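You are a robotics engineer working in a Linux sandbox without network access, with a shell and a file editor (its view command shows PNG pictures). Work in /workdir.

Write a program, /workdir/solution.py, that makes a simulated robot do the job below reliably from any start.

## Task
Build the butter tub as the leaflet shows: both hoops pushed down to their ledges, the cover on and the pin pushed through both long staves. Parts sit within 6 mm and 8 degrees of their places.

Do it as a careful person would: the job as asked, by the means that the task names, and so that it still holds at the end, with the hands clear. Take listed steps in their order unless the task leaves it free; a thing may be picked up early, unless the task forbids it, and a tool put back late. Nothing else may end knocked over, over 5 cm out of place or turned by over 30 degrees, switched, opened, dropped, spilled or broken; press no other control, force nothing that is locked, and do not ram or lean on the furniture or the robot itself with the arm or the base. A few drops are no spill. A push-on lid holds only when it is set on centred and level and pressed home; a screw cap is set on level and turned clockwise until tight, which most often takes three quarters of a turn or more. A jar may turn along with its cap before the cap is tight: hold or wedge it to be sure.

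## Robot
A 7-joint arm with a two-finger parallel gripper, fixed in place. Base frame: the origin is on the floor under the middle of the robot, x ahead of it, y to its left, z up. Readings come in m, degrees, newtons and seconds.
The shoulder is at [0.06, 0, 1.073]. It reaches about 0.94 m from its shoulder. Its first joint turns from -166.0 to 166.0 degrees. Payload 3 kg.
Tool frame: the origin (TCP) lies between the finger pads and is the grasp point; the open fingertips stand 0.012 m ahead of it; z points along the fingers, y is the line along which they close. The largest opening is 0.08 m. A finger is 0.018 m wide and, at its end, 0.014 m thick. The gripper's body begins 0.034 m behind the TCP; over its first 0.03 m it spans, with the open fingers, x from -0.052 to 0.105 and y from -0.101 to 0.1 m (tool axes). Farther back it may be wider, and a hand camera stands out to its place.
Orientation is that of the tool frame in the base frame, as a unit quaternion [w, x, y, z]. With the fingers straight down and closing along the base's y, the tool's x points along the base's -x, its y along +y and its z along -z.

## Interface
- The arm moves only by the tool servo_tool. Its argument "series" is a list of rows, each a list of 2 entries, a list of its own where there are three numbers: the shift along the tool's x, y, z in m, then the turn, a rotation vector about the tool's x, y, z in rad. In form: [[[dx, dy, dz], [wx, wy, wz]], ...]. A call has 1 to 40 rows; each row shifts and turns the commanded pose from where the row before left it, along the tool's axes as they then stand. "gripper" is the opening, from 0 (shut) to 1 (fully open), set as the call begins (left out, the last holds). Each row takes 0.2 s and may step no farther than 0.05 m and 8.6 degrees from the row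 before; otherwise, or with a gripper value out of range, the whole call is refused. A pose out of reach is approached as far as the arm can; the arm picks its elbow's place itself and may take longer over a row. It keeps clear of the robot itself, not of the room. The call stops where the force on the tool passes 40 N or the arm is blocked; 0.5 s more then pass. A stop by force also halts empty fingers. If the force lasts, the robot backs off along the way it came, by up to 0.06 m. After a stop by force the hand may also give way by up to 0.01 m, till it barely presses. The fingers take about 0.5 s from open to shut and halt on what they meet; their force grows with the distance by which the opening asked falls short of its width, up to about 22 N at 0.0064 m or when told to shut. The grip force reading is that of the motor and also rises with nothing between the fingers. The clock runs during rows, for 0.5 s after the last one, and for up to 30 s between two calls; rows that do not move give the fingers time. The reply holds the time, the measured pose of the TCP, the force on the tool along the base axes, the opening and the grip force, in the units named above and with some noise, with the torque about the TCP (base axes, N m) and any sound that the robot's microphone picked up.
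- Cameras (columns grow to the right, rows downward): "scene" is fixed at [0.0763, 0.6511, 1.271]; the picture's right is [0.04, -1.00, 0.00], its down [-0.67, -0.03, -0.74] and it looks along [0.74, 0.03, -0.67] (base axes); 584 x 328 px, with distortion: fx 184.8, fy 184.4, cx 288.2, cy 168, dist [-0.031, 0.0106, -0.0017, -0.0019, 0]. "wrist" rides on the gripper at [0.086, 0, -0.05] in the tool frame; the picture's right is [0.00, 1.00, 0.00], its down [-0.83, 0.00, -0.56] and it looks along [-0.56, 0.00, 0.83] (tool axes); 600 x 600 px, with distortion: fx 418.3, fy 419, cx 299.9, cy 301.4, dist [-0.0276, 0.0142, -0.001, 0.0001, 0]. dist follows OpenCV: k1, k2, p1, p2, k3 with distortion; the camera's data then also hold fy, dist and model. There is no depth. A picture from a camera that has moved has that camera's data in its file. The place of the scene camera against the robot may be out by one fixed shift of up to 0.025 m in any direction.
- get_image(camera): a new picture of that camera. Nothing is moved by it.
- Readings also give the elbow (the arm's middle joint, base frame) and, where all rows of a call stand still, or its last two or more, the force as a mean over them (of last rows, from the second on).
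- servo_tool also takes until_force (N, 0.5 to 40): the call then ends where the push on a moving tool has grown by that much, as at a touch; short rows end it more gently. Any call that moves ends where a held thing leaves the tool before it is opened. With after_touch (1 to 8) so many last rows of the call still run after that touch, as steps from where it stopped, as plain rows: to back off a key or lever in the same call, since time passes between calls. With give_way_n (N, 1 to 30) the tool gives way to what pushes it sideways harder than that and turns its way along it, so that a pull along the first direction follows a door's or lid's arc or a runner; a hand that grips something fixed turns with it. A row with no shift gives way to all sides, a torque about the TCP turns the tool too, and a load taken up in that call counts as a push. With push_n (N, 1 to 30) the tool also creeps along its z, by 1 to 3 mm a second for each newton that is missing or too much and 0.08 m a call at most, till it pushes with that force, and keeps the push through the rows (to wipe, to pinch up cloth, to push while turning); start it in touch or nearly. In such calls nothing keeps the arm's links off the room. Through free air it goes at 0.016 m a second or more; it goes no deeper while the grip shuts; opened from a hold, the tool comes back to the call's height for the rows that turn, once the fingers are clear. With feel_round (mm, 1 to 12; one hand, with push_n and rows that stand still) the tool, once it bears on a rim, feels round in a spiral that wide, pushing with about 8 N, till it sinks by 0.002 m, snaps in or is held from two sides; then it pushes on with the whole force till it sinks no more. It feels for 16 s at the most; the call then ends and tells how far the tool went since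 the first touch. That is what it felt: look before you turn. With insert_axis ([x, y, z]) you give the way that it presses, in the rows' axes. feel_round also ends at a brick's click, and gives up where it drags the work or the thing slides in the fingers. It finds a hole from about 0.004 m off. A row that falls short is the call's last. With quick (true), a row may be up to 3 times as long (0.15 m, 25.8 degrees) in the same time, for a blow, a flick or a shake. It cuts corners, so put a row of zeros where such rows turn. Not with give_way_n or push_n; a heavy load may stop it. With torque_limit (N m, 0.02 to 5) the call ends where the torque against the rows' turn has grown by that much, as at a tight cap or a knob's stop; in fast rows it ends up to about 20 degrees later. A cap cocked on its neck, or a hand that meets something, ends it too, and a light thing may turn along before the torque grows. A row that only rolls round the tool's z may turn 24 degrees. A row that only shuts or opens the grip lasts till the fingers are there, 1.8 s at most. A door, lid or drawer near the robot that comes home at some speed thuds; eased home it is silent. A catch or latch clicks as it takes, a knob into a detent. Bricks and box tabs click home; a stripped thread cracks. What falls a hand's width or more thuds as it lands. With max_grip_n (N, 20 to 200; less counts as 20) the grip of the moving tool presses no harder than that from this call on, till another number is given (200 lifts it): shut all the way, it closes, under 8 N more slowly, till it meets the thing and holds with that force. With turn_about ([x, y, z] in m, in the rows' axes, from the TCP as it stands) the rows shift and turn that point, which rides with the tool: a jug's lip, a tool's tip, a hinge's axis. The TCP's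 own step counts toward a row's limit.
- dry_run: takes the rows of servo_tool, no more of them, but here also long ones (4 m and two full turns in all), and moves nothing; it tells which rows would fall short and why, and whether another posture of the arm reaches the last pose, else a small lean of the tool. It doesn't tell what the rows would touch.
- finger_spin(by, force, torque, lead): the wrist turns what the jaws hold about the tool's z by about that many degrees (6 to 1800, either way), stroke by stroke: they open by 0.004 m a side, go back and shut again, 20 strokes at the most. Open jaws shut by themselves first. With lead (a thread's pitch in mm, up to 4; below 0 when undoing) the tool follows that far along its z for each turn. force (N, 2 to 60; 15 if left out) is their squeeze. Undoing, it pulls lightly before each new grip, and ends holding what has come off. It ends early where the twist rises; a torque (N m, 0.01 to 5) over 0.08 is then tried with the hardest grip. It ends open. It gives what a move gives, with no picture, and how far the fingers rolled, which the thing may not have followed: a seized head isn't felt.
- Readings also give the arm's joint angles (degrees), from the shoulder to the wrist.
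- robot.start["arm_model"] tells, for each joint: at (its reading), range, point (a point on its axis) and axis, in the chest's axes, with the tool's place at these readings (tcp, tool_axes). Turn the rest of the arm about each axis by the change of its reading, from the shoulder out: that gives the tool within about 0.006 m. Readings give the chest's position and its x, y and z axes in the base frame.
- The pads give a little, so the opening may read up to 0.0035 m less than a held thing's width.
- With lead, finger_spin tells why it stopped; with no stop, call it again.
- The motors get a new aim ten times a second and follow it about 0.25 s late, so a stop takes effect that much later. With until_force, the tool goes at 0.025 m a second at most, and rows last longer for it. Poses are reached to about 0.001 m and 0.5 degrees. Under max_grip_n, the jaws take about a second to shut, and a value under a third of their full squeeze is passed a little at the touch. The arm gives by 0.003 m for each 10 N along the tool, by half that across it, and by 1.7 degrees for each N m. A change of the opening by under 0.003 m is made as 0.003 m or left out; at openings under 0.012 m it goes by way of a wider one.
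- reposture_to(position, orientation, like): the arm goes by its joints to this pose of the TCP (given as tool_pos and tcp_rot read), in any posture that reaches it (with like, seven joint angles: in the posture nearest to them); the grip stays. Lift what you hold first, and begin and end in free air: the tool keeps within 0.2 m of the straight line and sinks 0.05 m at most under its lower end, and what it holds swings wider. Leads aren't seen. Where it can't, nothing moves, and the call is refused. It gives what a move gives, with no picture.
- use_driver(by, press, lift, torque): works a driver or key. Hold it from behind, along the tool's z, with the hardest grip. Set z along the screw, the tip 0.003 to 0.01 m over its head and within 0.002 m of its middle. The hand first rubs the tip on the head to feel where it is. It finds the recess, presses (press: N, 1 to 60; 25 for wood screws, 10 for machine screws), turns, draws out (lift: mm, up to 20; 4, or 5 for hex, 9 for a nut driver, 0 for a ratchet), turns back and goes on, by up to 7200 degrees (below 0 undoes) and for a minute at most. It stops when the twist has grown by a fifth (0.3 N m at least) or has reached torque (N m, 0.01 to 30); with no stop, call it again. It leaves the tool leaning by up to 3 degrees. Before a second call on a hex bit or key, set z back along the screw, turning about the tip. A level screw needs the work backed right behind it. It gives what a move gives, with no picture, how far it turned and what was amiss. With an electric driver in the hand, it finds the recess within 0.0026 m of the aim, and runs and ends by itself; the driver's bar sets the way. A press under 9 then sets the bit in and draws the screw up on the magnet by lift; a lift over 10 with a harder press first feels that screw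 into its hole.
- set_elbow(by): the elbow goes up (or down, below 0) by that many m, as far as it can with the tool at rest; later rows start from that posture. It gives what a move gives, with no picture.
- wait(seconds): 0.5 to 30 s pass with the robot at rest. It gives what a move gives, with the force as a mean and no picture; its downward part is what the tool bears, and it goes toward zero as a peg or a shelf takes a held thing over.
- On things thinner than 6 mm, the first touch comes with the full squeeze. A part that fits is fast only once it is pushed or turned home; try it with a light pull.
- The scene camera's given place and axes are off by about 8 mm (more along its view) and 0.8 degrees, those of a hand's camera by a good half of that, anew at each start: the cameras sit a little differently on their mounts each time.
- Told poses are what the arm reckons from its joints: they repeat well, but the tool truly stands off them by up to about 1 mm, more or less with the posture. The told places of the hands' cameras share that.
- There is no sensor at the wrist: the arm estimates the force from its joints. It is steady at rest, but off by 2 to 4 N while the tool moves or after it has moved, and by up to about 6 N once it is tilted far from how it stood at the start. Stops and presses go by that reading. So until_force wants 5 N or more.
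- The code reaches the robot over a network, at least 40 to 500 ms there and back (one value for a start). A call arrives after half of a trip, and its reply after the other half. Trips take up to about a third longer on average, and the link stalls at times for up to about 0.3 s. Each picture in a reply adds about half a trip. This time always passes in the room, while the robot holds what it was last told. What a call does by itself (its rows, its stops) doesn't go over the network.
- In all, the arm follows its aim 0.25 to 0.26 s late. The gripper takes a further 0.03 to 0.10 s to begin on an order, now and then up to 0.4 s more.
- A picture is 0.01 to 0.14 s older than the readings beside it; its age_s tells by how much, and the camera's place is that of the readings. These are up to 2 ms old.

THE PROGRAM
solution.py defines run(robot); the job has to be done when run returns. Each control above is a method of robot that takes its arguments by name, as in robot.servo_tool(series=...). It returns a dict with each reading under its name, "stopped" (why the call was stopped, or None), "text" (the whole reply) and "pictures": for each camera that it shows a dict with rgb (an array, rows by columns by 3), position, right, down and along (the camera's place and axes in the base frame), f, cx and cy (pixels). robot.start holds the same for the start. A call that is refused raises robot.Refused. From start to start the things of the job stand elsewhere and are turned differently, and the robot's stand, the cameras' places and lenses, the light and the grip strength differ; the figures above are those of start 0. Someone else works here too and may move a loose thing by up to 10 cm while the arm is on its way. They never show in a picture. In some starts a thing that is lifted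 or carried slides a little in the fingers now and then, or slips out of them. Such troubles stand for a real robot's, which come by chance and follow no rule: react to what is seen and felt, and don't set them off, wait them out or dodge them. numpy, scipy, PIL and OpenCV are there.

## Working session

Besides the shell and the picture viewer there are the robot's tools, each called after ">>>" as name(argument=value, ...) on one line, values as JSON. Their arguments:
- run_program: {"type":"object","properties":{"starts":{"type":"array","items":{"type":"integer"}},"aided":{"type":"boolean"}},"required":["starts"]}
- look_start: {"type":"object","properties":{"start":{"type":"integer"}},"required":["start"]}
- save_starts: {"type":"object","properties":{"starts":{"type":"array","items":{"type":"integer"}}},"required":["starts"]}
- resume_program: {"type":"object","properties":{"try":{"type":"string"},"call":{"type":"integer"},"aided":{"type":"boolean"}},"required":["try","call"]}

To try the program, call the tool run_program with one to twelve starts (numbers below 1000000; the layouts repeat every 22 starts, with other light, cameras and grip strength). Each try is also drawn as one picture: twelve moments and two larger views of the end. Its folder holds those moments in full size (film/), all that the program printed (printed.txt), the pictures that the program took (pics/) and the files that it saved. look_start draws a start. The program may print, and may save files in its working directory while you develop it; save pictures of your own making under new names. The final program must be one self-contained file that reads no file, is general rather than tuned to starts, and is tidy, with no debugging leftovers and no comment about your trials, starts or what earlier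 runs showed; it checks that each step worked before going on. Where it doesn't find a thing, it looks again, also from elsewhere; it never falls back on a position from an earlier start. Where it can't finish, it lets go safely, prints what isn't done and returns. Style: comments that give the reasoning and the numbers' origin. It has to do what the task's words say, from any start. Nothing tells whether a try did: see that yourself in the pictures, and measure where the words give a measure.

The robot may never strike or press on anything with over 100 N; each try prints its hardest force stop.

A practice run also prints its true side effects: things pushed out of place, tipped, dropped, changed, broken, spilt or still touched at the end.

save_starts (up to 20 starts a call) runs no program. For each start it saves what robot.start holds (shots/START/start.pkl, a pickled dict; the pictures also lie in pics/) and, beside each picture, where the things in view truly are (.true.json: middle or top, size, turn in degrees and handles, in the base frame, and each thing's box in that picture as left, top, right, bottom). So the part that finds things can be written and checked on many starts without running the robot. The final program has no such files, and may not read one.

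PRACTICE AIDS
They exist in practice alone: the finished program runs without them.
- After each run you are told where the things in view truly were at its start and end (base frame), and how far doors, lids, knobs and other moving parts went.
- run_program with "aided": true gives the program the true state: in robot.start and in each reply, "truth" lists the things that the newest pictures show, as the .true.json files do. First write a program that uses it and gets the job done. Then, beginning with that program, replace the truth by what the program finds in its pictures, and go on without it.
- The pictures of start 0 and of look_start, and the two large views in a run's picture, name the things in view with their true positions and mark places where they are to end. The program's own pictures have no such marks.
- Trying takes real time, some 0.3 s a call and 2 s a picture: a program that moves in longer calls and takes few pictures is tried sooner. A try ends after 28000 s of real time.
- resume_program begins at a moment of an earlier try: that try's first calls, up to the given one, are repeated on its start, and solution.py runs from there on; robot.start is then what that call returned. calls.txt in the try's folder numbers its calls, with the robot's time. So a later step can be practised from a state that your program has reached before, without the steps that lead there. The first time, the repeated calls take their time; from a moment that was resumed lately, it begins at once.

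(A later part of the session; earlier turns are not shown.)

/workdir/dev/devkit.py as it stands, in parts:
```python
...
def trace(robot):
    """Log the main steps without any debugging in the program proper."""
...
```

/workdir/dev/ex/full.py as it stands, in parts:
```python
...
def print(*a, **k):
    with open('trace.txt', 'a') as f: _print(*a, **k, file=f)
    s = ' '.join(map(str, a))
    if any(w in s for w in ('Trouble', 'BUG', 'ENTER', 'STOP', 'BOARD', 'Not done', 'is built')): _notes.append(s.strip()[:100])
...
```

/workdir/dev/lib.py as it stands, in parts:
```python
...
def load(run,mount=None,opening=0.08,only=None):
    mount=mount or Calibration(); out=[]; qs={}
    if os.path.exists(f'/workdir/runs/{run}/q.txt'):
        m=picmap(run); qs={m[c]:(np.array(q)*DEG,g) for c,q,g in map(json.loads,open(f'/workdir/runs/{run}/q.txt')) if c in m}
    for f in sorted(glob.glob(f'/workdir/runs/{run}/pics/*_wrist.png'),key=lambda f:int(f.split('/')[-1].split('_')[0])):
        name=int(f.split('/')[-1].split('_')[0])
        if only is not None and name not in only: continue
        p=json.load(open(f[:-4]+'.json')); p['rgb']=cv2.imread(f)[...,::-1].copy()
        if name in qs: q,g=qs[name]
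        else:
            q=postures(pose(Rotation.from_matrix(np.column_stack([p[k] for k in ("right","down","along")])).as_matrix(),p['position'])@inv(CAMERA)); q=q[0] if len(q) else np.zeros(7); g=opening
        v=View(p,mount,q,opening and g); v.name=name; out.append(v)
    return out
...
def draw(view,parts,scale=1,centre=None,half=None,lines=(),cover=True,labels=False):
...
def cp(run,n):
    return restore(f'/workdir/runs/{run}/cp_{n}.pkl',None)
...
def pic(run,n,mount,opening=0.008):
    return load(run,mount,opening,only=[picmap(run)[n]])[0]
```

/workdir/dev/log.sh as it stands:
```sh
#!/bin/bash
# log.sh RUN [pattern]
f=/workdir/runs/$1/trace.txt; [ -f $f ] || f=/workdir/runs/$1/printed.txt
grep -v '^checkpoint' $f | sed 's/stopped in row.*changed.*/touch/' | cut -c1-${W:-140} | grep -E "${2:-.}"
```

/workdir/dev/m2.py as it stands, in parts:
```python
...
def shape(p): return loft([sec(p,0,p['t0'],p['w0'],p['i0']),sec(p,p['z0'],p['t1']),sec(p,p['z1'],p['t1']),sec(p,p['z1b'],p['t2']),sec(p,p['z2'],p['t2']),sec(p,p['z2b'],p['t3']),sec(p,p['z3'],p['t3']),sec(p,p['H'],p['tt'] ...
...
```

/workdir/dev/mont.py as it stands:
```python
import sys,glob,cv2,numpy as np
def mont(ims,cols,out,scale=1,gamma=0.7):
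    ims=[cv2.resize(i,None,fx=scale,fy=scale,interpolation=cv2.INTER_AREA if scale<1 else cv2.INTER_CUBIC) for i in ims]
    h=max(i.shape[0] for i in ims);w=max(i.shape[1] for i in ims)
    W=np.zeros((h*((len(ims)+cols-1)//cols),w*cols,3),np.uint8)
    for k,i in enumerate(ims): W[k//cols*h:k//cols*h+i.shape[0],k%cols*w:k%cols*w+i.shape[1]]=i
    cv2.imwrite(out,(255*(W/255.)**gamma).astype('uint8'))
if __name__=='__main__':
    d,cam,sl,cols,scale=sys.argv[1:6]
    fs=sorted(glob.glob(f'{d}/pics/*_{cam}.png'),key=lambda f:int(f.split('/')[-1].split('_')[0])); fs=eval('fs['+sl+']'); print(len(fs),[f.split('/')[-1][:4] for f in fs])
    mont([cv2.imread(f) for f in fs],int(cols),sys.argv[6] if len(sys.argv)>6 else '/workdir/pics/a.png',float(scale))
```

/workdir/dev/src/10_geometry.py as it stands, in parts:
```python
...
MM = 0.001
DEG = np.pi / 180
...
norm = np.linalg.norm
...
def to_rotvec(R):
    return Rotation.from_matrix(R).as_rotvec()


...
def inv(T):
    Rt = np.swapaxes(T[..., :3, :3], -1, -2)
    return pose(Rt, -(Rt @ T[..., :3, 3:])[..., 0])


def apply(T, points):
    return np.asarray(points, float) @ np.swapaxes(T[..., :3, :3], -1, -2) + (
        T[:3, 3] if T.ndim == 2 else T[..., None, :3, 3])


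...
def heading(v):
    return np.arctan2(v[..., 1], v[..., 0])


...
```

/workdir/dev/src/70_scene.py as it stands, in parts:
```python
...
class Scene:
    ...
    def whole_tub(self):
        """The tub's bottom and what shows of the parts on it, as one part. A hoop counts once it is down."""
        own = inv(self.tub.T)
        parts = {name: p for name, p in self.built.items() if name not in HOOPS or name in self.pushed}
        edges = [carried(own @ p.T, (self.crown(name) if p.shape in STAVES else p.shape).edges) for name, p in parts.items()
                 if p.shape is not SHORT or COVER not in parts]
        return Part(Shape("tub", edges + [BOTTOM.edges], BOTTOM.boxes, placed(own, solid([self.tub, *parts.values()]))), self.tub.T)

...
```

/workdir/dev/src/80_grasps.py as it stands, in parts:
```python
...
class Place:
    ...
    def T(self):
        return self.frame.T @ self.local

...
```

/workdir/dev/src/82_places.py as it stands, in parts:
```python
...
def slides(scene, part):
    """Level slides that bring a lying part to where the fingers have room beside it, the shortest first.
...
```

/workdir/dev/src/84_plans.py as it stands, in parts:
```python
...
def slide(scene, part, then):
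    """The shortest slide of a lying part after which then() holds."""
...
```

```bash
cd /workdir/dev; ls ../runs | tail -2; W=200 ./log.sh $(ls ../runs | tail -1) | head -80
```

```text
035_start9
036_start7
   update short stave True s0.70 2 [ 0.8 -1.4  0.1] [-0.4 -0.2  1.2]
   tub True s0.60 [0.  0.1 0. ] [-0.  0.  0.]
   tub True s0.60 [-0.  0.  0.] [0. 0. 0.]
  TUB doubt [] 0:0.65(-1.3,0.8) 1:0.67(-1.3,-0.3) 2:0.82(-1.6,-0.4) 3:0.74(-1.2,0.2) 4:0.61(-1.5,0.2) 5:0.81(-1.4,-0.4) 6:0.63(-1.0,-0.3) 7:0.77(-1.3,-0.3) 9:0.59(-1.3,-1.5)
   update light hoop True s0.68 6 [ 0.1  0.  -0.2] [-0. -0. -0.]
   update dark hoop True s0.73 5 [ 0.1 -0.   0. ] [ 0. -0. -0.]
   update cover True s0.76 6 [0.  0.  0.1] [ 0.3 -0.1  0.1]
   update short stave True s0.72 6 [-0.6  1.5 -0.2] [ 0.4  0.1 -1.4]
   update pin True s0.79 4 [ 0.4 -0.3 -0.2] [-0.1 -0.1  0. ]
[828 t1185 c6] SEARCH 22 missing {} strays 0 UNSEEN [('address label', [710.0, 80.0, 66.0], 0), ('label feeder', [709.0, 107.0, 28.0], 0), ('wrapped cheese', [680.0, -155.0, 11.0], 0), ('pasta box', [
[828 t1185 c6] Trouble: no short stave can be taken
[828 t1185 c7] MOVE short stave (-239,143,-3) up [ 1.    0.03 -0.  ] -> slide -38 (-224,178,-3) cinf
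   update short stave True s0.72 2 [ 0.  -0.8  0.2] [-0.2  0.   1.2]
   glance [-0.1 -0.1 -0. ]
   feel short 7.7 F [-0.9 -2.5  0.7] touch
   feel short 1.6 F [1.6 0.  5.2] None
   update short stave False s0.72 2 [0. 0. 0.] [0. 0. 0.]
   update short stave False s0.72 6 [0. 0. 0.] [0. 0. 0.]
[876 t1254 c9] SEARCH 7 missing {} strays 0 UNSEEN [('paddle', [-203.0, 512.0, 79.0], 0), ('paddle', [-139.0, 512.0, 80.0], 0)] UNTRUE []
[876 t1254 c9] Trouble: the short stave was not where it had been seen
[876 t1254 c10] MOVE short stave (-234,166,-4) up [ 1. -0. -0.] -> None (265,-150,7) c4.7
   update short stave True s0.65 2 [ 0.4 -0.3 -0.1] [-0.  -0.1 -0.5]
[883 t1266 c10] Trouble: seen closely, the short stave cannot be taken as planned
[883 t1266 c10] MOVE short stave (-234,165,-3) up [ 1.    0.01 -0.  ] -> slide -38 (-217,182,-3) cinf
   update short stave True s0.64 2 [-0.  0.  0.] [0. 0. 0.]
   glance [ 0.2  0.1 -0.2]
   feel short 7.8 F [-0.7 -2.7 -1.2] touch
   feel short 1.9 F [-1.5 -1.8  5.2] None
   update short stave False s0.64 2 [0. 0. 0.] [0. 0. 0.]
   update short stave False s0.64 6 [0. 0. 0.] [0. 0. 0.]
[926 t1329 c13] SEARCH 7 missing {} strays 0 UNSEEN [('paddle', [-203.0, 512.0, 79.0], 0)] UNTRUE []
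[926 t1329 c13] Trouble: the short stave was not where it had been seen
[926 t1329 c13] MOVE short stave (-232,168,-4) up [ 1. -0.  0.] -> None (265,-150,7) c4.4
   update short stave True s0.67 2 [ 0.6 -0.4 -0. ] [ 0.  -0.  -0.5]
  take w42 at [21. -1. 35.] way [-0.9   0.08  0.42] down -0.90 shallow
   glance [ 0.3  0.2 -0.3]
   held s0.76   [943 t1355 c14] in hand gap 40.8 True [ 0.   0.5 -0.1] [-0.2  0.2  0.9]
   held s0.71   [948 t1364 c14] in hand gap 40.8 True [ 0.2  0.1 -1.1] [ 0.  -0.3 -0.2]
   feel short 2.5 F [ 0.7 -0.8 -0.8] touch
[951 t1373 c15] MOVE short stave (265,-150,7) up [ 1. -0.  0.] -> None (-265,-135,62) c2.4
   update short stave True s0.90 2 [ 0.2 -0.1 -0.2] [-0.  0. -0.]
  take w40 at [16.  0. 70.] way [-0.94  0.   -0.34] down -0.94 
   glance [0.  0.  0.3]
   held s0.74   [968 t1396 c15] in hand gap 39.3 True [-0.3  0.8  0. ] [-0.2  0.  -0.2]
   held s0.81   [974 t1406 c16] in hand gap 39.3 True [ 0.9 -0.9  0.5] [ 0.1 -0.1  0.1]
[977 t1414 c16] MOVE short stave (-265,-135,63) up [-0. -0.  1.] -> 8 (18,-61,68) c0.5
   update short stave True s0.71 2 [-0.1 -0.1 -0.3] [ 0.1 -0.   0.1]
  take w8 at [  4.   0. 111.] way [ 0.  0. -1.] down -1.00 
   glance [-0.2  0.2  0.3]
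   held s0.73   [994 t1436 c16] in hand gap 7.5 True [ 0.2  0.1 -0.7] [0.1 0.1 0.3]
   held s0.70   [997 t1440 c16] in hand gap 7.5 True [-0.8  0.3  0.1] [-0.1  0.  -0.1]
   tub True s0.70 [ 0.1 -0.1 -0. ] [-0.  0. -0.]
   feel short 4.0 F [-0.5 -0.3  0.7] touch
   tub True s0.51 [-0.   0.1  0. ] [ 0.   0.  -0.1]
   tub True s0.57 [ 0. -0. -0.] [-0.  0. -0.]
  TUB doubt [9] 0:0.74(-1.2,0.8) 1:0.79(-1.3,0.1) 2:0.71(-1.5,-0.1) 3:0.75(-1.1,0.0) 4:0.72(-1.2,-0.1) 5:0.71(-1.3,-0.3) 6:0.60(-0.8,-0.4) 7:0.58(-1.0,-0.3) 8:0.83(-0.7,-0.2) 9:0.59(-1.3,-1.5)
   tub True s0.58 [0.1 0.1 0. ] [-0.   0.   0.1]
   tub True s0.59 [-0. -0.  0.] [ 0.  0. -0.]
  TUB doubt [] 0:0.72(-1.2,0.9) 1:0.76(-1.3,0.1) 2:0.82(-1.5,-0.3) 3:0.78(-1.0,0.1) 4:0.77(-1.2,0.4) 5:0.76(-1.4,-0.3) 6:0.68(-0.8,-0.2) 7:0.60(-1.0,-0.3) 8:0.75(-0.7,0.1) 9:0.57(-1.2,-1.2)
   update light hoop True s0.65 6 [ 0.  -0.1  0.2] [-0.1 -0.2 -0. ]
   update pin True s0.60 6 [ 0.2 -0.2 -0.1] [-0.  -0.1 -1.1]
[1030 t1484 c19] SEARCH 7 missing {} strays 0 UNSEEN [] UNTRUE []
[1030 t1484 c20] MOVE light hoop (175,25,9) up [ 0. -0.  1.] -> light hoop (0,0,133) c0.3
   update light hoop True s0.54 2 [-0.2  0.3  0. ] [0. 0. 0.]
  take w5 at [69.  0. 21.] way [ 0.  0. -1.] down -1.00 
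[1047 t1513 c20] Trouble: the light hoop seems to have moved
[1047 t1513 c21] MOVE light hoop (175,25,9) up [-0.  0.  1.] -> light hoop (0,0,133) c0.3
   update light hoop False s0.54 2 [0. 0. 0.] [0. 0. 0.]
   tub True s0.51 [-0.2  0.2 -0. ] [-0.   0.  -0.1]
   tub True s0.52 [-0.  0. -0.] [-0.  0. -0.]
  TUB doubt [] 0:0.74(-1.2,0.8) 1:0.67(-1.2,0.6) 2:0.58(-1.5,-0.3) 3:0.62(-1.3,0.2) 4:0.72(-1.5,0.5) 5:0.76(-1.4,-0.3) 6:0.36(-6.4,1.7) 7:0.63(-1.0,-0.4) 8:0.54(-0.7,0.1) 9:0.35(-1.1,-0.3)
   update light hoop False s0.54 6 [0. 0. 0.] [0. 0. 0.]
   update cover True s0.73 3 [ 0.  -0.1 -0.1] [-0.3 -0.1  0.1]
   update pin True s0.62 6 [ 0.2 -0.   0.3] [ 0.1 -0.1 -1.7]
[1079 t1551 c24] SEARCH 7 missing {} strays 0 UNSEEN [] UNTRUE []
[1079 t1551 c24] Trouble: the light hoop was not where it had been seen
[1079 t1551 c24] MOVE light hoop (165,-55,8) up [-0.  0.  1.] -> light hoop (1,1,133) c0.4
   update light hoop True s0.64 2 [-0.1  0.2 -0. ] [-0.2 -0.2  0. ]
  take w5 at [69.  0. 21.] way [ 0.  0. -1.] down -1.00 
   glance [ 0.  -0.   0.2]
```

```bash
cd /workdir/dev; cat > t5.py <<'EOF'
from lib import *
import re
for run in sorted(os.listdir('/workdir/runs')):
    f=f'/workdir/runs/{run}/trace.txt'
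    if not os.path.exists(f): continue
    L=open(f).read().split('\n')
    cps=sorted(int(x[3:-4]) for x in os.listdir(f'/workdir/runs/{run}') if x.startswith('cp_'))
    for l in L:
        m=re.match(r'\[(\d+) .*MOVE (\w+ ?\w*) \((.*?)\).*-> slide.*?\((.*?)\)',l)
        if not m: continue
        n=int(m[1]); a=np.array(eval(m[3]))*MM
        if n not in cps or n==cps[-1]: continue
        try: A=cp(run,n).scene; B=cp(run,cps[cps.index(n)+1]).scene
        except Exception as e: print(e); continue
        p=min(A.loose,key=lambda p:norm(apply(inv(A.board.T),p.middle)-a))
        q=min((q for q in B.loose if q.shape is p.shape and (q.slides or not any(norm(q.middle-o.middle)<.004 for o in A.loose if o is not p))),key=lambda q:norm(q.middle-p.middle),default=None)
        end=np.array(eval(m[4]))*MM
        best=None
        for mo,e,s in slides(A,p):
            if norm(apply(inv(A.board.T)@e,p.shape.middle)-end)<1.2e-3: best=(best or [])+[round(to_rotvec(mo[-1,:3,:3])[2]/DEG)]
        if q is None: continue
        yaw=lambda p:heading(p.T[:3,2])/DEG
        print(run,n,p.shape.name,(a*1e3),'up',p.T[2,:3].round(1),'->',end*1e3,l.split('slide')[1][:4],'got',(apply(inv(B.board.T),q.middle)*1e3).round(),'turned %.0f'%((yaw(q)-yaw(p)+180)%360-180),'wanted',[round((heading(T[:3,2])/DEG-yaw(p)+180)%360-180) for T in q.slides[-1:]])
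EOF
python t5.py 2>&1 | cut -c1-200
```

```text
034_start0 511 short stave [ -64. -102.    7.] up [-1.   0.1 -0. ] -> [-113.  -78.    6.]  (-1 got [-113.  -78.    6.] turned 18 wanted [22]
034_start0 704 short stave [   6. -163.   17.] up [ 0.8 -0.6  0. ] -> [  -3. -172.    7.]  (-3 got [   3. -162.   16.] turned -1 wanted [10]
034_start4 90 short stave [-147.  -59.    7.] up [-1.  -0.1 -0.1] -> [-137.  -81.    6.]  (-1 got [-138.  -81.    7.] turned -22 wanted [-22]
034_start4 497 short stave [-450. -139.   -2.] up [-1.  -0.2 -0. ] -> [-485. -154.   -4.]  (-4 got [-480. -152.   -4.] turned 3 wanted [0]
034_start4 590 short stave [-138.  -81.    7.] up [-1.  -0.1 -0.1] -> [-138.  -57.    6.]  (-1 got [-140.  -57.    7.] turned 1 wanted [0]
034_start4 616 short stave [-140.  -57.    7.] up [-1.  -0.1 -0.1] -> [-157.  -74.    6.]  (-1 got [-157.  -74.    7.] turned 0 wanted [0]
034_start5 768 short stave [ -43. -120.    7.] up [-1.   0.1 -0.1] -> [ -31. -120.    6.]  (-3 got [ -33. -119.    7.] turned -0 wanted [0]
034_start5 921 short stave [-116. -100.   18.] up [0.7 0.7 0. ] -> [-108. -108.    7.]  (-1 got [-116.  -99.   17.] turned 0 wanted [0]
034_start5 949 short stave [-116.  -99.   17.] up [0.7 0.7 0. ] -> [-99. -82.   7.]  (-9 got [-115.  -98.   17.] turned -0 wanted [22]
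034_start5 962 short stave [-115.  -98.   17.] up [0.7 0.7 0. ] -> [ -80. -113.    7.]  (-8 got [-113.  -98.   17.] turned -0 wanted [0]
034_start5 979 short stave [-113.  -98.   17.] up [0.8 0.6 0. ] -> [ -82. -172.    7.]  (-8 got [ -84. -157.    8.] turned 3 wanted [0]
034_start6 123 short stave [-100. -103.    6.] up [-1.  -0.1 -0.1] -> [ -79. -154.    6.]  (-7 got [ -80. -153.    7.] turned 10 wanted [10]
034_start6 667 short stave [-461. -145.   -4.] up [-1.   0.1 -0.1] -> [-483. -136.   -4.]  (-4 got [-481. -134.   -3.] turned -0 wanted [0]
034_start6 739 short stave [-273.  -69.    7.] up [1. 0. 0.] -> [-388.  -69.    7.]  (-3 got [-382.  -69.    7.] turned -5 wanted [0]
035_start0 511 short stave [ -64. -102.    7.] up [-1.   0.1 -0. ] -> [-98. -85.   6.]  (-9 got [-97. -84.   7.] turned -11 wanted [-10]
035_start0 613 short stave [   6. -164.   16.] up [ 0.8 -0.6  0. ] -> [  -3. -172.    7.]  (-3 got [   3. -162.   16.] turned -1 wanted [10]
035_start0 713 short stave [   3. -162.   16.] up [ 0.8 -0.5  0. ] -> [  -2. -151.    7.]  (-2 got [   4. -148.    7.] turned 15 wanted [22]
035_start10 514 short stave [-194.  -61.    7.] up [-1.  -0.1 -0.1] -> [-139.  -61.    6.]  (-1 got [-140.  -60.    6.] turned 0 wanted [0]
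035_start10 619 short stave [-277.   88.    6.] up [-1.   0.1 -0.1] -> [-277.   88.    6.]  (-2 got [-278.   87.    6.] turned -0 wanted [0]
035_start10 642 short stave [-278.   87.    6.] up [-1.   0.1 -0.1] -> [-254.   84.    6.]  (-2 got [-255.   84.    7.] turned 0 wanted [0]
035_start10 712 short stave [-483.  -81.   -4.] up [-1.  -0.1 -0.1] -> [-483.  -81.   -4.]  (-4 got [-482.  -82.   -4.] turned 0 wanted [0]
035_start7 409 short stave [-338.  -85.   21.] up [0.8 0.6 0.1] -> [-119.  -78.    7.]  (-1 got [-124.  -71.    7.] turned 1 wanted [0]
035_start7 585 short stave [-259.   77.    7.] up [-1.   0.1 -0.1] -> [-144.   77.    6.]  (-1 got [-143.   76.    7.] turned -0 wanted [0]
035_start7 608 short stave [-143.   76.    7.] up [-1.  -0.1 -0.1] -> [-120.   86.    6.]  (-1 got [-120.   84.    6.] turned 0 wanted [0]
035_start8 253 long stave [-455. -114.   -5.] up [-1.  -0.1 -0.1] -> [-479. -114.   -5.]  (-4 got [-475. -113.   -5.] turned -5 wanted [0]
035_start8 735 short stave [-228.  -73.    6.] up [-1.   0.1 -0.1] -> [-148.  -73.    6.]  (-1 got [-177.  -72.    6.] turned -3 wanted [0]
035_start8 759 short stave [-177.  -72.    6.] up [-1.  -0.  -0.1] -> [-98. -84.   6.]  (-9 got [-108.  -78.    6.] turned -26 wanted [-38]
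035_start8 797 short stave [-108.  -78.    6.] up [-1.   0.1 -0.1] -> [ -42. -123.    6.]  (-4 got [ -43. -124.    7.] turned 11 wanted [10]
```

```bash
cd /workdir/dev; W=170 ./log.sh 035_start8 | sed -n '/MOVE pin\|MOVE cover/,$p' | head -120
```

```text
[1021 t1628 c102] MOVE cover (414,63,15) up [0. 0. 1.] -> cover (3,1,138) c0.1
   update cover True s0.77 2 [ 0.4  0.1 -0.1] [ 0.   0.1 -0.2]
  take w16 at [ 0.  0. 32.] way [ 0.  0. -1.] down -1.00 
   glance [ 0. -0. -0.]
   held s0.59   [1038 t1655 c103] in hand gap 15.7 True [ 0.5 -1.   0.3] [ 0.1  0.4 -0. ]
   held s0.54   [1042 t1661 c104] in hand gap 15.7 True [ 0.2 -0.2 -0.3] [-0.1 -0.  -0.1]
   tub True s0.24 [-0.5 -0.2  0. ] [-0.  0. -0.]
   feel short 1.9 F [0.2 0.1 4.2] None
   held s0.51   [1045 t1665 c104] in hand gap 15.7 True [2.  0.1 0.7] [-0.1 -4.1 -0.5]
   tub False s0.20 [0. 0. 0.] [0. 0. 0.]
   feel short 1.8 F [ 0.2  0.2 -0.9] None
  [1046 t1668 c104] ENTER FAILED
   held s0.54   [1049 t1670 c105] in hand gap 15.7 True [ 0.2 -0.3 -0.2] [ 0.1 -0.1  0.3]
   tub True s0.28 [-0.2  0.3  0. ] [-0. -0.  0.]
   feel short 6.4 F [-0.4  0.6  0.5] touch
  [1051 t1675 c105] ENTER FAILED
   held s0.53   [1053 t1676 c106] in hand gap 15.7 True [ 0.1 -0.1  0.2] [-0.2 -0.2 -0.1]
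   tub True s0.27 [-0.1 -0.2  0. ] [-0. -0.  0.]
   feel short 3.2 F [ 0.6  0.5 -0.1] touch
  [1055 t1682 c106] ENTER FAILED
   held s0.49   [1057 t1682 c106] in hand gap 15.7 True [ 1.6  0.3 -0.1] [ 0.3 -3.7 -0.1]
   held s0.45   [1060 t1685 c107] in hand gap 15.7 True [-0.1 -0.4  0.3] [0.  0.  0.1]
   tub True s0.24 [0.2 0.2 0. ] [-0. -0.  0.]
   feel short 1.7 F [0.3 1.4 3.3] None
   held s0.51   [1063 t1690 c107] in hand gap 15.7 True [-2.4  0.3 -0.1] [0.1 5.4 0. ]
   tub True s0.24 [ 0.4 -0.3 -0. ] [-0.  0.  0.]
   feel short 1.9 F [-0.2  0.5 -1.2] None
  [1064 t1692 c107] ENTER FAILED
   held s0.53   [1067 t1694 c108] in hand gap 15.7 True [ 0.   0.3 -0. ] [0.  0.1 0.1]
   tub True s0.24 [-0. -0. -0.] [-0.  0. -0.]
   feel short 2.3 F [-0.2  0.4  0.7] touch
   held s0.54   [1070 t1699 c109] in hand gap 15.7 True [ 1.8 -0.2  0.1] [-0.2 -3.9 -0. ]
   tub True s0.27 [-0.   0.5  0. ] [-0. -0. -0.]
   feel short 8.2 F [-0.3  0.9  1.1] touch
   held s0.57   [1073 t1705 c109] in hand gap 15.7 True [-0.3 -0.3 -0.3] [-0.2  0.  -0. ]
   tub False s0.22 [0. 0. 0.] [0. 0. 0.]
   feel short 1.8 F [-0.2  0.4 -1.5] None
  [1074 t1710 c109] ENTER FAILED
   held s0.53   [1077 t1712 c110] in hand gap 15.7 True [-0.2  0.1 -0. ] [ 0.   0.  -0.1]
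   tub True s0.24 [ 0.  -0.2 -0. ] [-0. -0. -0.]
   feel short 2.5 F [-0.9  0.  -0.2] touch
   held s0.57   [1080 t1716 c110] in hand gap 15.7 True [ 1.4 -0.1 -0.1] [-0.1 -3.6 -0.2]
   tub True s0.38 [0.2 0.6 0. ] [-0.  0. -0.]
   feel short 8.1 F [0.3 0.4 1.4] touch
   held s0.40   [1083 t1722 c110] in hand gap 15.7 True [-0.4  0.1 -0. ] [-0.4  0.6  0.4]
   tub True s0.24 [ 0.2 -0.6 -0. ] [ 0. -0. -0.]
   tub True s0.38 [-0.5  0.5  0. ] [-0.   0.  -1.1]
   tub True s0.50 [-0. -0. -0.] [0.  0.  0.1]
  TUB doubt [] 0:0.58(-2.0,0.6) 1:0.56(-0.6,-0.4) 2:0.62(-1.9,-0.4) 3:0.65(-2.3,-0.5) 4:0.57(-2.8,-0.5) 5:0.53(-1.7,0.3) 6:0.60(-1.2,-0.3) 7:0.59(-2.2,-0.4) 8:0.31(-1.5,3
   update cover True s0.54 3 [ 0.2  0.1 -0.9] [ 0.4 -0.8  0.8]
   tub True s0.37 [-0.4 -0.1  0. ] [-0.  -0.  -0.2]
   tub True s0.45 [-0.2  0.   0. ] [-0.  0.  0.]
  TUB doubt [] 0:0.52(-2.2,0.5) 1:0.56(-0.6,-0.4) 2:0.62(-1.9,-0.4) 3:0.65(-2.3,-0.5) 4:0.57(-2.8,-0.5) 5:0.42(-1.0,0.2) 6:0.60(-1.2,-0.3) 7:0.59(-2.2,-0.4) 8:0.31(-1.5,3
[1103 t1751 c112] MOVE pin (175,-151,6) up [-1.   -0.02  0.05] -> pin (6,1,164) c0.6
   update pin True s0.86 2 [-2.5  1.3  0.2] [0.3 0.4 2.5]
  take w20 at [ -6.   0. 162.] way [ 0.97  0.   -0.26] down -0.98 
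   glance [-0.  -0.1 -0. ]
   held s0.68   [1123 t1780 c113] in hand gap 18.6 True [1.3 1.3 0.2] [ 0.4 -0.1 -0. ]
   held s0.71   [1128 t1788 c113] in hand gap 18.6 True [-1.   0.1  0.8] [-0.1  0.4 -0. ]
   tub True s0.45 [0. 0. 0.] [0. 0. 0.]
   held s0.72   [1131 t1791 c113] in hand gap 18.6 True [-0.5 -0.1 -0.5] [0. 0. 0.]
   tub True s0.45 [0. 0. 0.] [0. 0. 0.]
   held s0.70   [1134 t1794 c113] in hand gap 18.6 True [-0.4 -0.2  0.5] [0.  0.2 0. ]
   tub True s0.45 [0. 0. 0.] [0. 0. 0.]
   held s0.70   [1137 t1799 c113] in hand gap 18.6 True [ 0.4  0.3 -0. ] [-0.  -0.2  0. ]
   tub True s0.54 [0.2 1.  0. ] [-0. -0. -0.]
   held s0.71   [1140 t1804 c113] in hand gap 18.6 True [ 0.2  0.  -0.5] [-0. -0.  0.]
   tub True s0.31 [0.  0.4 0. ] [0. 0. 0.]
   held s0.72   [1143 t1807 c113] in hand gap 18.6 True [-0.4 -0.4  0.4] [-0.   0.1 -0. ]
   tub True s0.29 [-0.  -0.3 -0. ] [-0. -0.  0.]
   held s0.72   [1146 t1810 c113] in hand gap 18.6 True [ 0.8 -0.   0.1] [-0.  -0.1  0. ]
   tub True s0.34 [-0.1  0.1  0. ] [-0. -0.  0.]
   held s0.82   [1149 t1813 c113] in hand gap 18.6 True [ 0.7 -0.1  0.2] [-0.1 -0.4  0. ]
   tub True s0.36 [ 0.2  0.  -0. ] [-0. -0.  0.]
   tub True s0.43 [-0.6 -0.9 -0. ] [-0.  -0.   0.1]
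   tub True s0.47 [-0.  0. -0.] [-0. -0.  0.]
  TUB doubt [] 0:0.68(-2.6,0.8) 1:0.56(-0.6,-0.4) 2:0.62(-1.9,-0.4) 3:0.65(-2.3,-0.5) 4:0.57(-2.8,-0.5) 5:0.47(-2.1,-0.1) 6:0.60(-1.2,-0.3) 7:0.59(-2.2,-0.4) 8:0.31(-1.5,
   update cover True s0.51 3 [ 0.1  0.1 -0. ] [ 0.2 -0.1 -0.4]
   update pin True s0.67 3 [ 2.1  0.5 -0.3] [0.1 0.5 0.8]
The tub is built.
```

```bash
cd /workdir/dev; W=170 ./log.sh 035_start11 | grep -B9 -A1 'ENTER FAILED\|BOARD' | head -150
```

```text
   tub True s0.66 [0.4 0.1 0. ] [-0.   0.  -0.1]
   tub True s0.72 [-0. -0.  0.] [ 0.  0. -0.]
  TUB doubt [] 0:0.76(-1.0,-2.6) 1:0.77(-1.2,0.6) 5:0.79(-1.2,-1.0)
[221 t310 c46] MOVE short stave (-259,-1,29) up [1. 0. 0.] -> None (-155,-135,62) c2.0
   update short stave True s0.93 2 [ 0.   0.2 -0. ] [ 0.  -0.1  0.2]
  take w38 at [ 11.   0. 111.] way [-0.87  0.   -0.5 ] down -0.87 
   glance [0. 0. 0.]
   held s0.89   [238 t333 c46] in hand gap 37.0 True [-0.  -0.  -0.3] [0.2 0.1 0.1]
   held s0.90   [242 t341 c46] in hand gap 37.0 True [-0.3  0.3  0.8] [-0.   0.1 -0.1]
   BOARD moved [-2.8  1.5 -0. ] [-0.   0.   0.1]
   feel short 1.8 F [ 4.  -1.9  2.1] touch
[245 t348 c47] MOVE short stave (-153,-137,63) up [-0.  0.  1.] -> 4 (-51,38,67) c1.5
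   BOARD moved [ 3.  -1.6  0. ] [ 0.  0. -0.]
   update short stave True s0.76 2 [-3.1  1.6 -0.9] [-0.1  0.   0.7]
--
   tub True s0.63 [-0.2 -0.3  0. ] [-0. -0.  0.]
   tub True s0.69 [-0. -0.  0.] [-0.  0. -0.]
  TUB doubt [] 0:0.77(-1.0,-2.6) 1:0.68(-0.9,0.5) 2:0.73(-0.5,-0.1) 3:0.79(-1.1,0.4) 4:0.53(-1.0,-0.6) 5:0.72(-1.1,-0.9)
[406 t581 c54] MOVE short stave (-158,87,7) up [-0.99 -0.09 -0.07] -> None (-375,-135,62) c3.0
   update short stave True s0.70 2 [-0.1 -0.3  0.5] [-0.   0.  -0.1]
  take w40 at [-4. -1. 74.] way [ 0.86  0.08 -0.5 ] down -0.83 shallow
   glance [-0.  -0.  -0.2]
   held s0.81   [424 t604 c55] in hand gap 38.6 True [-0.1  1.9 -0.7] [ 1.4 -0.2  0.5]
   held s0.80   [429 t612 c55] in hand gap 38.6 True [-0.6 -0.9 -0.3] [-0.1  0.3 -0. ]
   BOARD moved [ 1.9 -0.5  0. ] [-0.   0.   0.2]
[432 t619 c55] MOVE short stave (-377,-134,63) up [-0. -0.  1.] -> 6 (-50,-40,67) c2.0
   BOARD moved [-2.6 -0.3 -0. ] [ 0.  -0.  -0.1]
   update short stave True s0.82 2 [ 3.1 -0.2 -0.1] [ 0.  -0.2  0.3]
--
  TUB doubt [] 0:0.77(-3.0,0.4) 1:0.77(-2.0,0.4) 2:0.80(-1.9,0.0) 3:0.61(-1.5,-0.2) 4:0.62(-1.6,-0.2) 5:0.59(-2.4,-0.3) 6:0.65(-1.8,-0.1) 7:0.78(-1.8,-0.4) 8:0.62(-2.2,-0
[832 t1226 c71] MOVE cover (375,53,16) up [-0.  0.  1.] -> cover (-0,-1,138) c0.1
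   update cover True s0.78 2 [-0.1 -0.  -0.1] [ 0.1 -0.3 -0.3]
  take w16 at [ 0.  0. 32.] way [ 0.  0. -1.] down -1.00 
   glance [0.1 0.  0. ]
   held s0.66   [849 t1245 c71] in hand gap 15.5 True [ 0.3 -0.7 -0.2] [0.1 0.1 0.2]
   held s0.71   [853 t1251 c71] in hand gap 15.5 True [ 0.3  0.8 -0.2] [-0.  -0.2  0.2]
   tub True s0.64 [ 0.2 -0.  -0. ] [ 0. -0.  0.]
   feel short 6.1 F [0.4 0.2 1.3] touch
  [855 t1255 c71] ENTER FAILED
   held s0.70   [857 t1256 c71] in hand gap 15.5 True [-0.1 -0.1  0.4] [-0. -0. -0.]
   tub True s0.64 [-0.  0.  0.] [0. 0. 0.]
   feel short 5.7 F [ 0.6  0.  -0.4] touch
  [859 t1260 c71] ENTER FAILED
   held s0.75   [861 t1261 c71] in hand gap 15.5 True [1.4 0.1 0.2] [ 0.3 -2.6  0.1]
   held s0.74   [864 t1263 c72] in hand gap 15.5 True [-0.3 -0.1  0.1] [-0.2  0.1  0. ]
   tub True s0.55 [-0.   0.1  0. ] [ 0. -0.  0.]
   feel short 6.5 F [0.6 0.2 0.3] touch
  [866 t1267 c72] ENTER FAILED
   held s0.73   [868 t1268 c72] in hand gap 15.5 True [ 0.3 -0.1 -0.2] [ 0.1  0.2 -0.2]
   tub True s0.55 [-0.2  0.2  0. ] [ 0. -0.  0.]
   feel short 6.3 F [0.9 0.9 1.3] touch
  [870 t1272 c72] ENTER FAILED
   held s0.73   [872 t1273 c72] in hand gap 15.5 True [-0.2  0.2 -0.2] [-0.  -0.1  0.1]
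--
   tub True s0.42 [-0.2  0.4  0. ] [ 0. -0.  0.]
   tub True s0.56 [-0.3 -0.3 -0. ] [ 0.  -0.   0.1]
   tub True s0.63 [-0.  0.  0.] [-0. -0. -0.]
  TUB doubt [] 0:0.78(-2.3,0.1) 1:0.77(-2.0,0.4) 2:0.80(-1.9,0.0) 3:0.61(-1.5,-0.2) 4:0.62(-1.6,-0.2) 5:0.63(-2.0,-0.3) 6:0.65(-1.8,-0.1) 7:0.78(-1.8,-0.4) 8:0.62(-2.2,-0
   update cover True s0.62 3 [ 0.2 -0.1  0. ] [ 0.1 -0.4 -0.1]
   tub True s0.51 [-0.2  0.   0. ] [ 0. -0.  0.]
   tub True s0.50 [0. 0. 0.] [ 0. -0. -0.]
  TUB doubt [] 0:0.66(-2.5,-0.0) 1:0.77(-2.0,0.4) 2:0.80(-1.9,0.0) 3:0.61(-1.5,-0.2) 4:0.62(-1.6,-0.2) 5:0.58(-1.6,-0.2) 6:0.65(-1.8,-0.1) 7:0.78(-1.8,-0.4) 8:0.62(-2.2,-
[903 t1312 c74] MOVE pin (-14,-160,17) up [-1.   -0.01 -0.  ] -> pin (4,-1,163) c0.2
   BOARD moved [-1.4  1.9 -0. ] [-0.   0.   0.1]
   update pin True s0.80 2 [-0.2 -0.4 -0. ] [ 0.2 -0.  -2.6]
--
   tub True s0.52 [ 0.1 -0.1 -0. ] [-0. -0.  0.]
   held s0.68   [942 t1361 c75] in hand gap 18.5 True [0.3 0.7 0.4] [ 0.2 -0.3 -0. ]
   tub True s0.42 [ 0.1 -0.1 -0. ] [ 0. -0. -0.]
   held s0.69   [945 t1364 c75] in hand gap 18.5 True [ 0.2 -0.5 -0.2] [-0.1 -0.1  0. ]
   tub True s0.41 [-0.1 -0.1 -0. ] [ 0.  0. -0.]
   held s0.69   [948 t1367 c75] in hand gap 18.5 True [0.7 0.4 0.1] [ 0.1 -0.1 -0. ]
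   tub True s0.38 [-0.5 -0.1 -0. ] [ 0. -0. -0.]
   held s0.75   [951 t1369 c75] in hand gap 18.5 True [-0.4 -0.6 -0.1] [-0.1  0.1 -0. ]
   tub False s0.14 [0. 0. 0.] [0. 0. 0.]
  [953 t1379 c75] ENTER FAILED
   held s0.79   [956 t1381 c75] in hand gap 18.5 True [-0.1  0.1 -0.2] [-0.   0.1 -0. ]
```

```bash
cd /workdir/dev; cat > t4.py <<'EOF'
from lib import *
ims=[]
for run,c,ns in (('035_start8',1021,(1042,1045)),('035_start11',832,(853,)),('035_start11',903,(951,953))):
    job=cp(run,c); sc=job.scene; cal=job.arm.calibration
    for n in ns:
        v=pic(run,n,cal,None); w=sc.whole_tub()
        ims.append(draw(v,[w],cover=False))
ims.append(draw(pic('035_start8',1042,cal,None),[]))
mont(ims,3,'/workdir/pics/a.png',1,1)
EOF
python t4.py;  W=170 ./log.sh 035_start11 | sed -n '/\[872/,/\[903/p' | head -20;  W=170 ./log.sh 035_start11 | sed -n '/\[953/,$p'
```

```text
   held s0.73   [872 t1273 c72] in hand gap 15.5 True [-0.2  0.2 -0.2] [-0.  -0.1  0.1]
   tub True s0.50 [ 0. -0. -0.] [ 0. -0.  0.]
   held s0.70   [875 t1276 c72] in hand gap 15.5 True [-0.1 -0.1  0.4] [0. 0. 0.]
   tub True s0.48 [ 0.1 -0.2 -0. ] [-0. -0.  0.]
   feel short 8.0 F [0.6 0.6 3.4] touch
   held s0.61   [878 t1281 c72] in hand gap 15.5 True [ 0.1 -0.1 -0.2] [-0.1  0.1 -0.3]
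   tub True s0.42 [-0.2  0.4  0. ] [ 0. -0.  0.]
   tub True s0.56 [-0.3 -0.3 -0. ] [ 0.  -0.   0.1]
   tub True s0.63 [-0.  0.  0.] [-0. -0. -0.]
  TUB doubt [] 0:0.78(-2.3,0.1) 1:0.77(-2.0,0.4) 2:0.80(-1.9,0.0) 3:0.61(-1.5,-0.2) 4:0.62(-1.6,-0.2) 5:0.63(-2.0,-0.3) 6:0.65(-1.8,-0.1) 7:0.78(-1.8,-0.4) 8:0.62(-2.2,-0
   update cover True s0.62 3 [ 0.2 -0.1  0. ] [ 0.1 -0.4 -0.1]
   tub True s0.51 [-0.2  0.   0. ] [ 0. -0.  0.]
   tub True s0.50 [0. 0. 0.] [ 0. -0. -0.]
  TUB doubt [] 0:0.66(-2.5,-0.0) 1:0.77(-2.0,0.4) 2:0.80(-1.9,0.0) 3:0.61(-1.5,-0.2) 4:0.62(-1.6,-0.2) 5:0.58(-1.6,-0.2) 6:0.65(-1.8,-0.1) 7:0.78(-1.8,-0.4) 8:0.62(-2.2,-
[903 t1312 c74] MOVE pin (-14,-160,17) up [-1.   -0.01 -0.  ] -> pin (4,-1,163) c0.2
  [953 t1379 c75] ENTER FAILED
   held s0.79   [956 t1381 c75] in hand gap 18.5 True [-0.1  0.1 -0.2] [-0.   0.1 -0. ]
   tub True s0.43 [0.6 0.5 0. ] [ 0. -0.  0.]
   held s0.77   [959 t1384 c75] in hand gap 18.5 True [-0.2  0.2  0.1] [0.  0.1 0. ]
   tub True s0.33 [0.3 0.  0. ] [-0.  0. -0.]
   held s0.77   [962 t1387 c75] in hand gap 18.5 True [ 0.1 -0.   0.2] [-0.  0. -0.]
   tub True s0.30 [-0.2  0.  -0. ] [-0.  0.  0.]
   held s0.75   [965 t1391 c75] in hand gap 18.5 True [-0.8 -0.1 -0.3] [-0.   0.1 -0. ]
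   tub True s0.36 [-0.1 -0.2 -0. ] [-0. -0.  0.]
   held s0.72   [968 t1395 c76] in hand gap 18.5 True [ 0.4 -0.3  0.3] [-0.1 -0.1  0. ]
   tub True s0.31 [-0.  -0.1 -0. ] [ 0. -0. -0.]
   held s0.73   [971 t1398 c76] in hand gap 18.5 True [0.2 0.3 0.1] [ 0.1 -0.1 -0. ]
   tub True s0.33 [-0.1 -0.1 -0. ] [ 0.  0. -0.]
   held s0.72   [974 t1401 c76] in hand gap 18.5 True [ 0.1 -0.3 -0.2] [-0.1 -0.   0. ]
   tub True s0.33 [-0.2 -0.3 -0. ] [-0.  0. -0.]
   held s0.72   [977 t1403 c76] in hand gap 18.5 True [ 1.3 -0.1  0.1] [-0.  -0.3  0. ]
   tub True s0.24 [-0.8  0.2  0. ] [-0.  0. -0.]
   feel short 1.8 F [ 2.5 -1.2  1.3] None
   tub True s0.51 [ 0.4 -0.2 -0. ] [-0.  -0.   0.4]
   tub True s0.56 [-0. -0.  0.] [ 0. -0.  0.]
  TUB doubt [] 0:0.86(-2.4,-0.0) 1:0.77(-2.0,0.4) 2:0.80(-1.9,0.0) 3:0.61(-1.5,-0.2) 4:0.62(-1.6,-0.2) 5:0.59(-1.0,-1.0) 6:0.65(-1.8,-0.1) 7:0.78(-1.8,-0.4) 8:0.62(-2.2,-
   update cover True s0.67 3 [ 0.5  0.1 -0.1] [ 0.2 -0.  -0.6]
   update pin True s0.74 3 [1.7 0.9 0.3] [ 0.4  0.4 -1.5]
The tub is built.Traceback (most recent call last):
  File "/workdir/dev/t4.py", line 4, in <module>
    job=cp(run,c); sc=job.scene; cal=job.arm.calibration
  File "/workdir/dev/lib.py", line 84, in cp
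    return restore(f'/workdir/runs/{run}/cp_{n}.pkl',None)
  File "devkit", line 46, in restore
    def compare(staves,T,verbose=True):
                     ^^^^^^^^^^^^^^^^
FileNotFoundError: [Errno 2] No such file or directory: '/workdir/runs/035_start11/cp_903.pkl'
```

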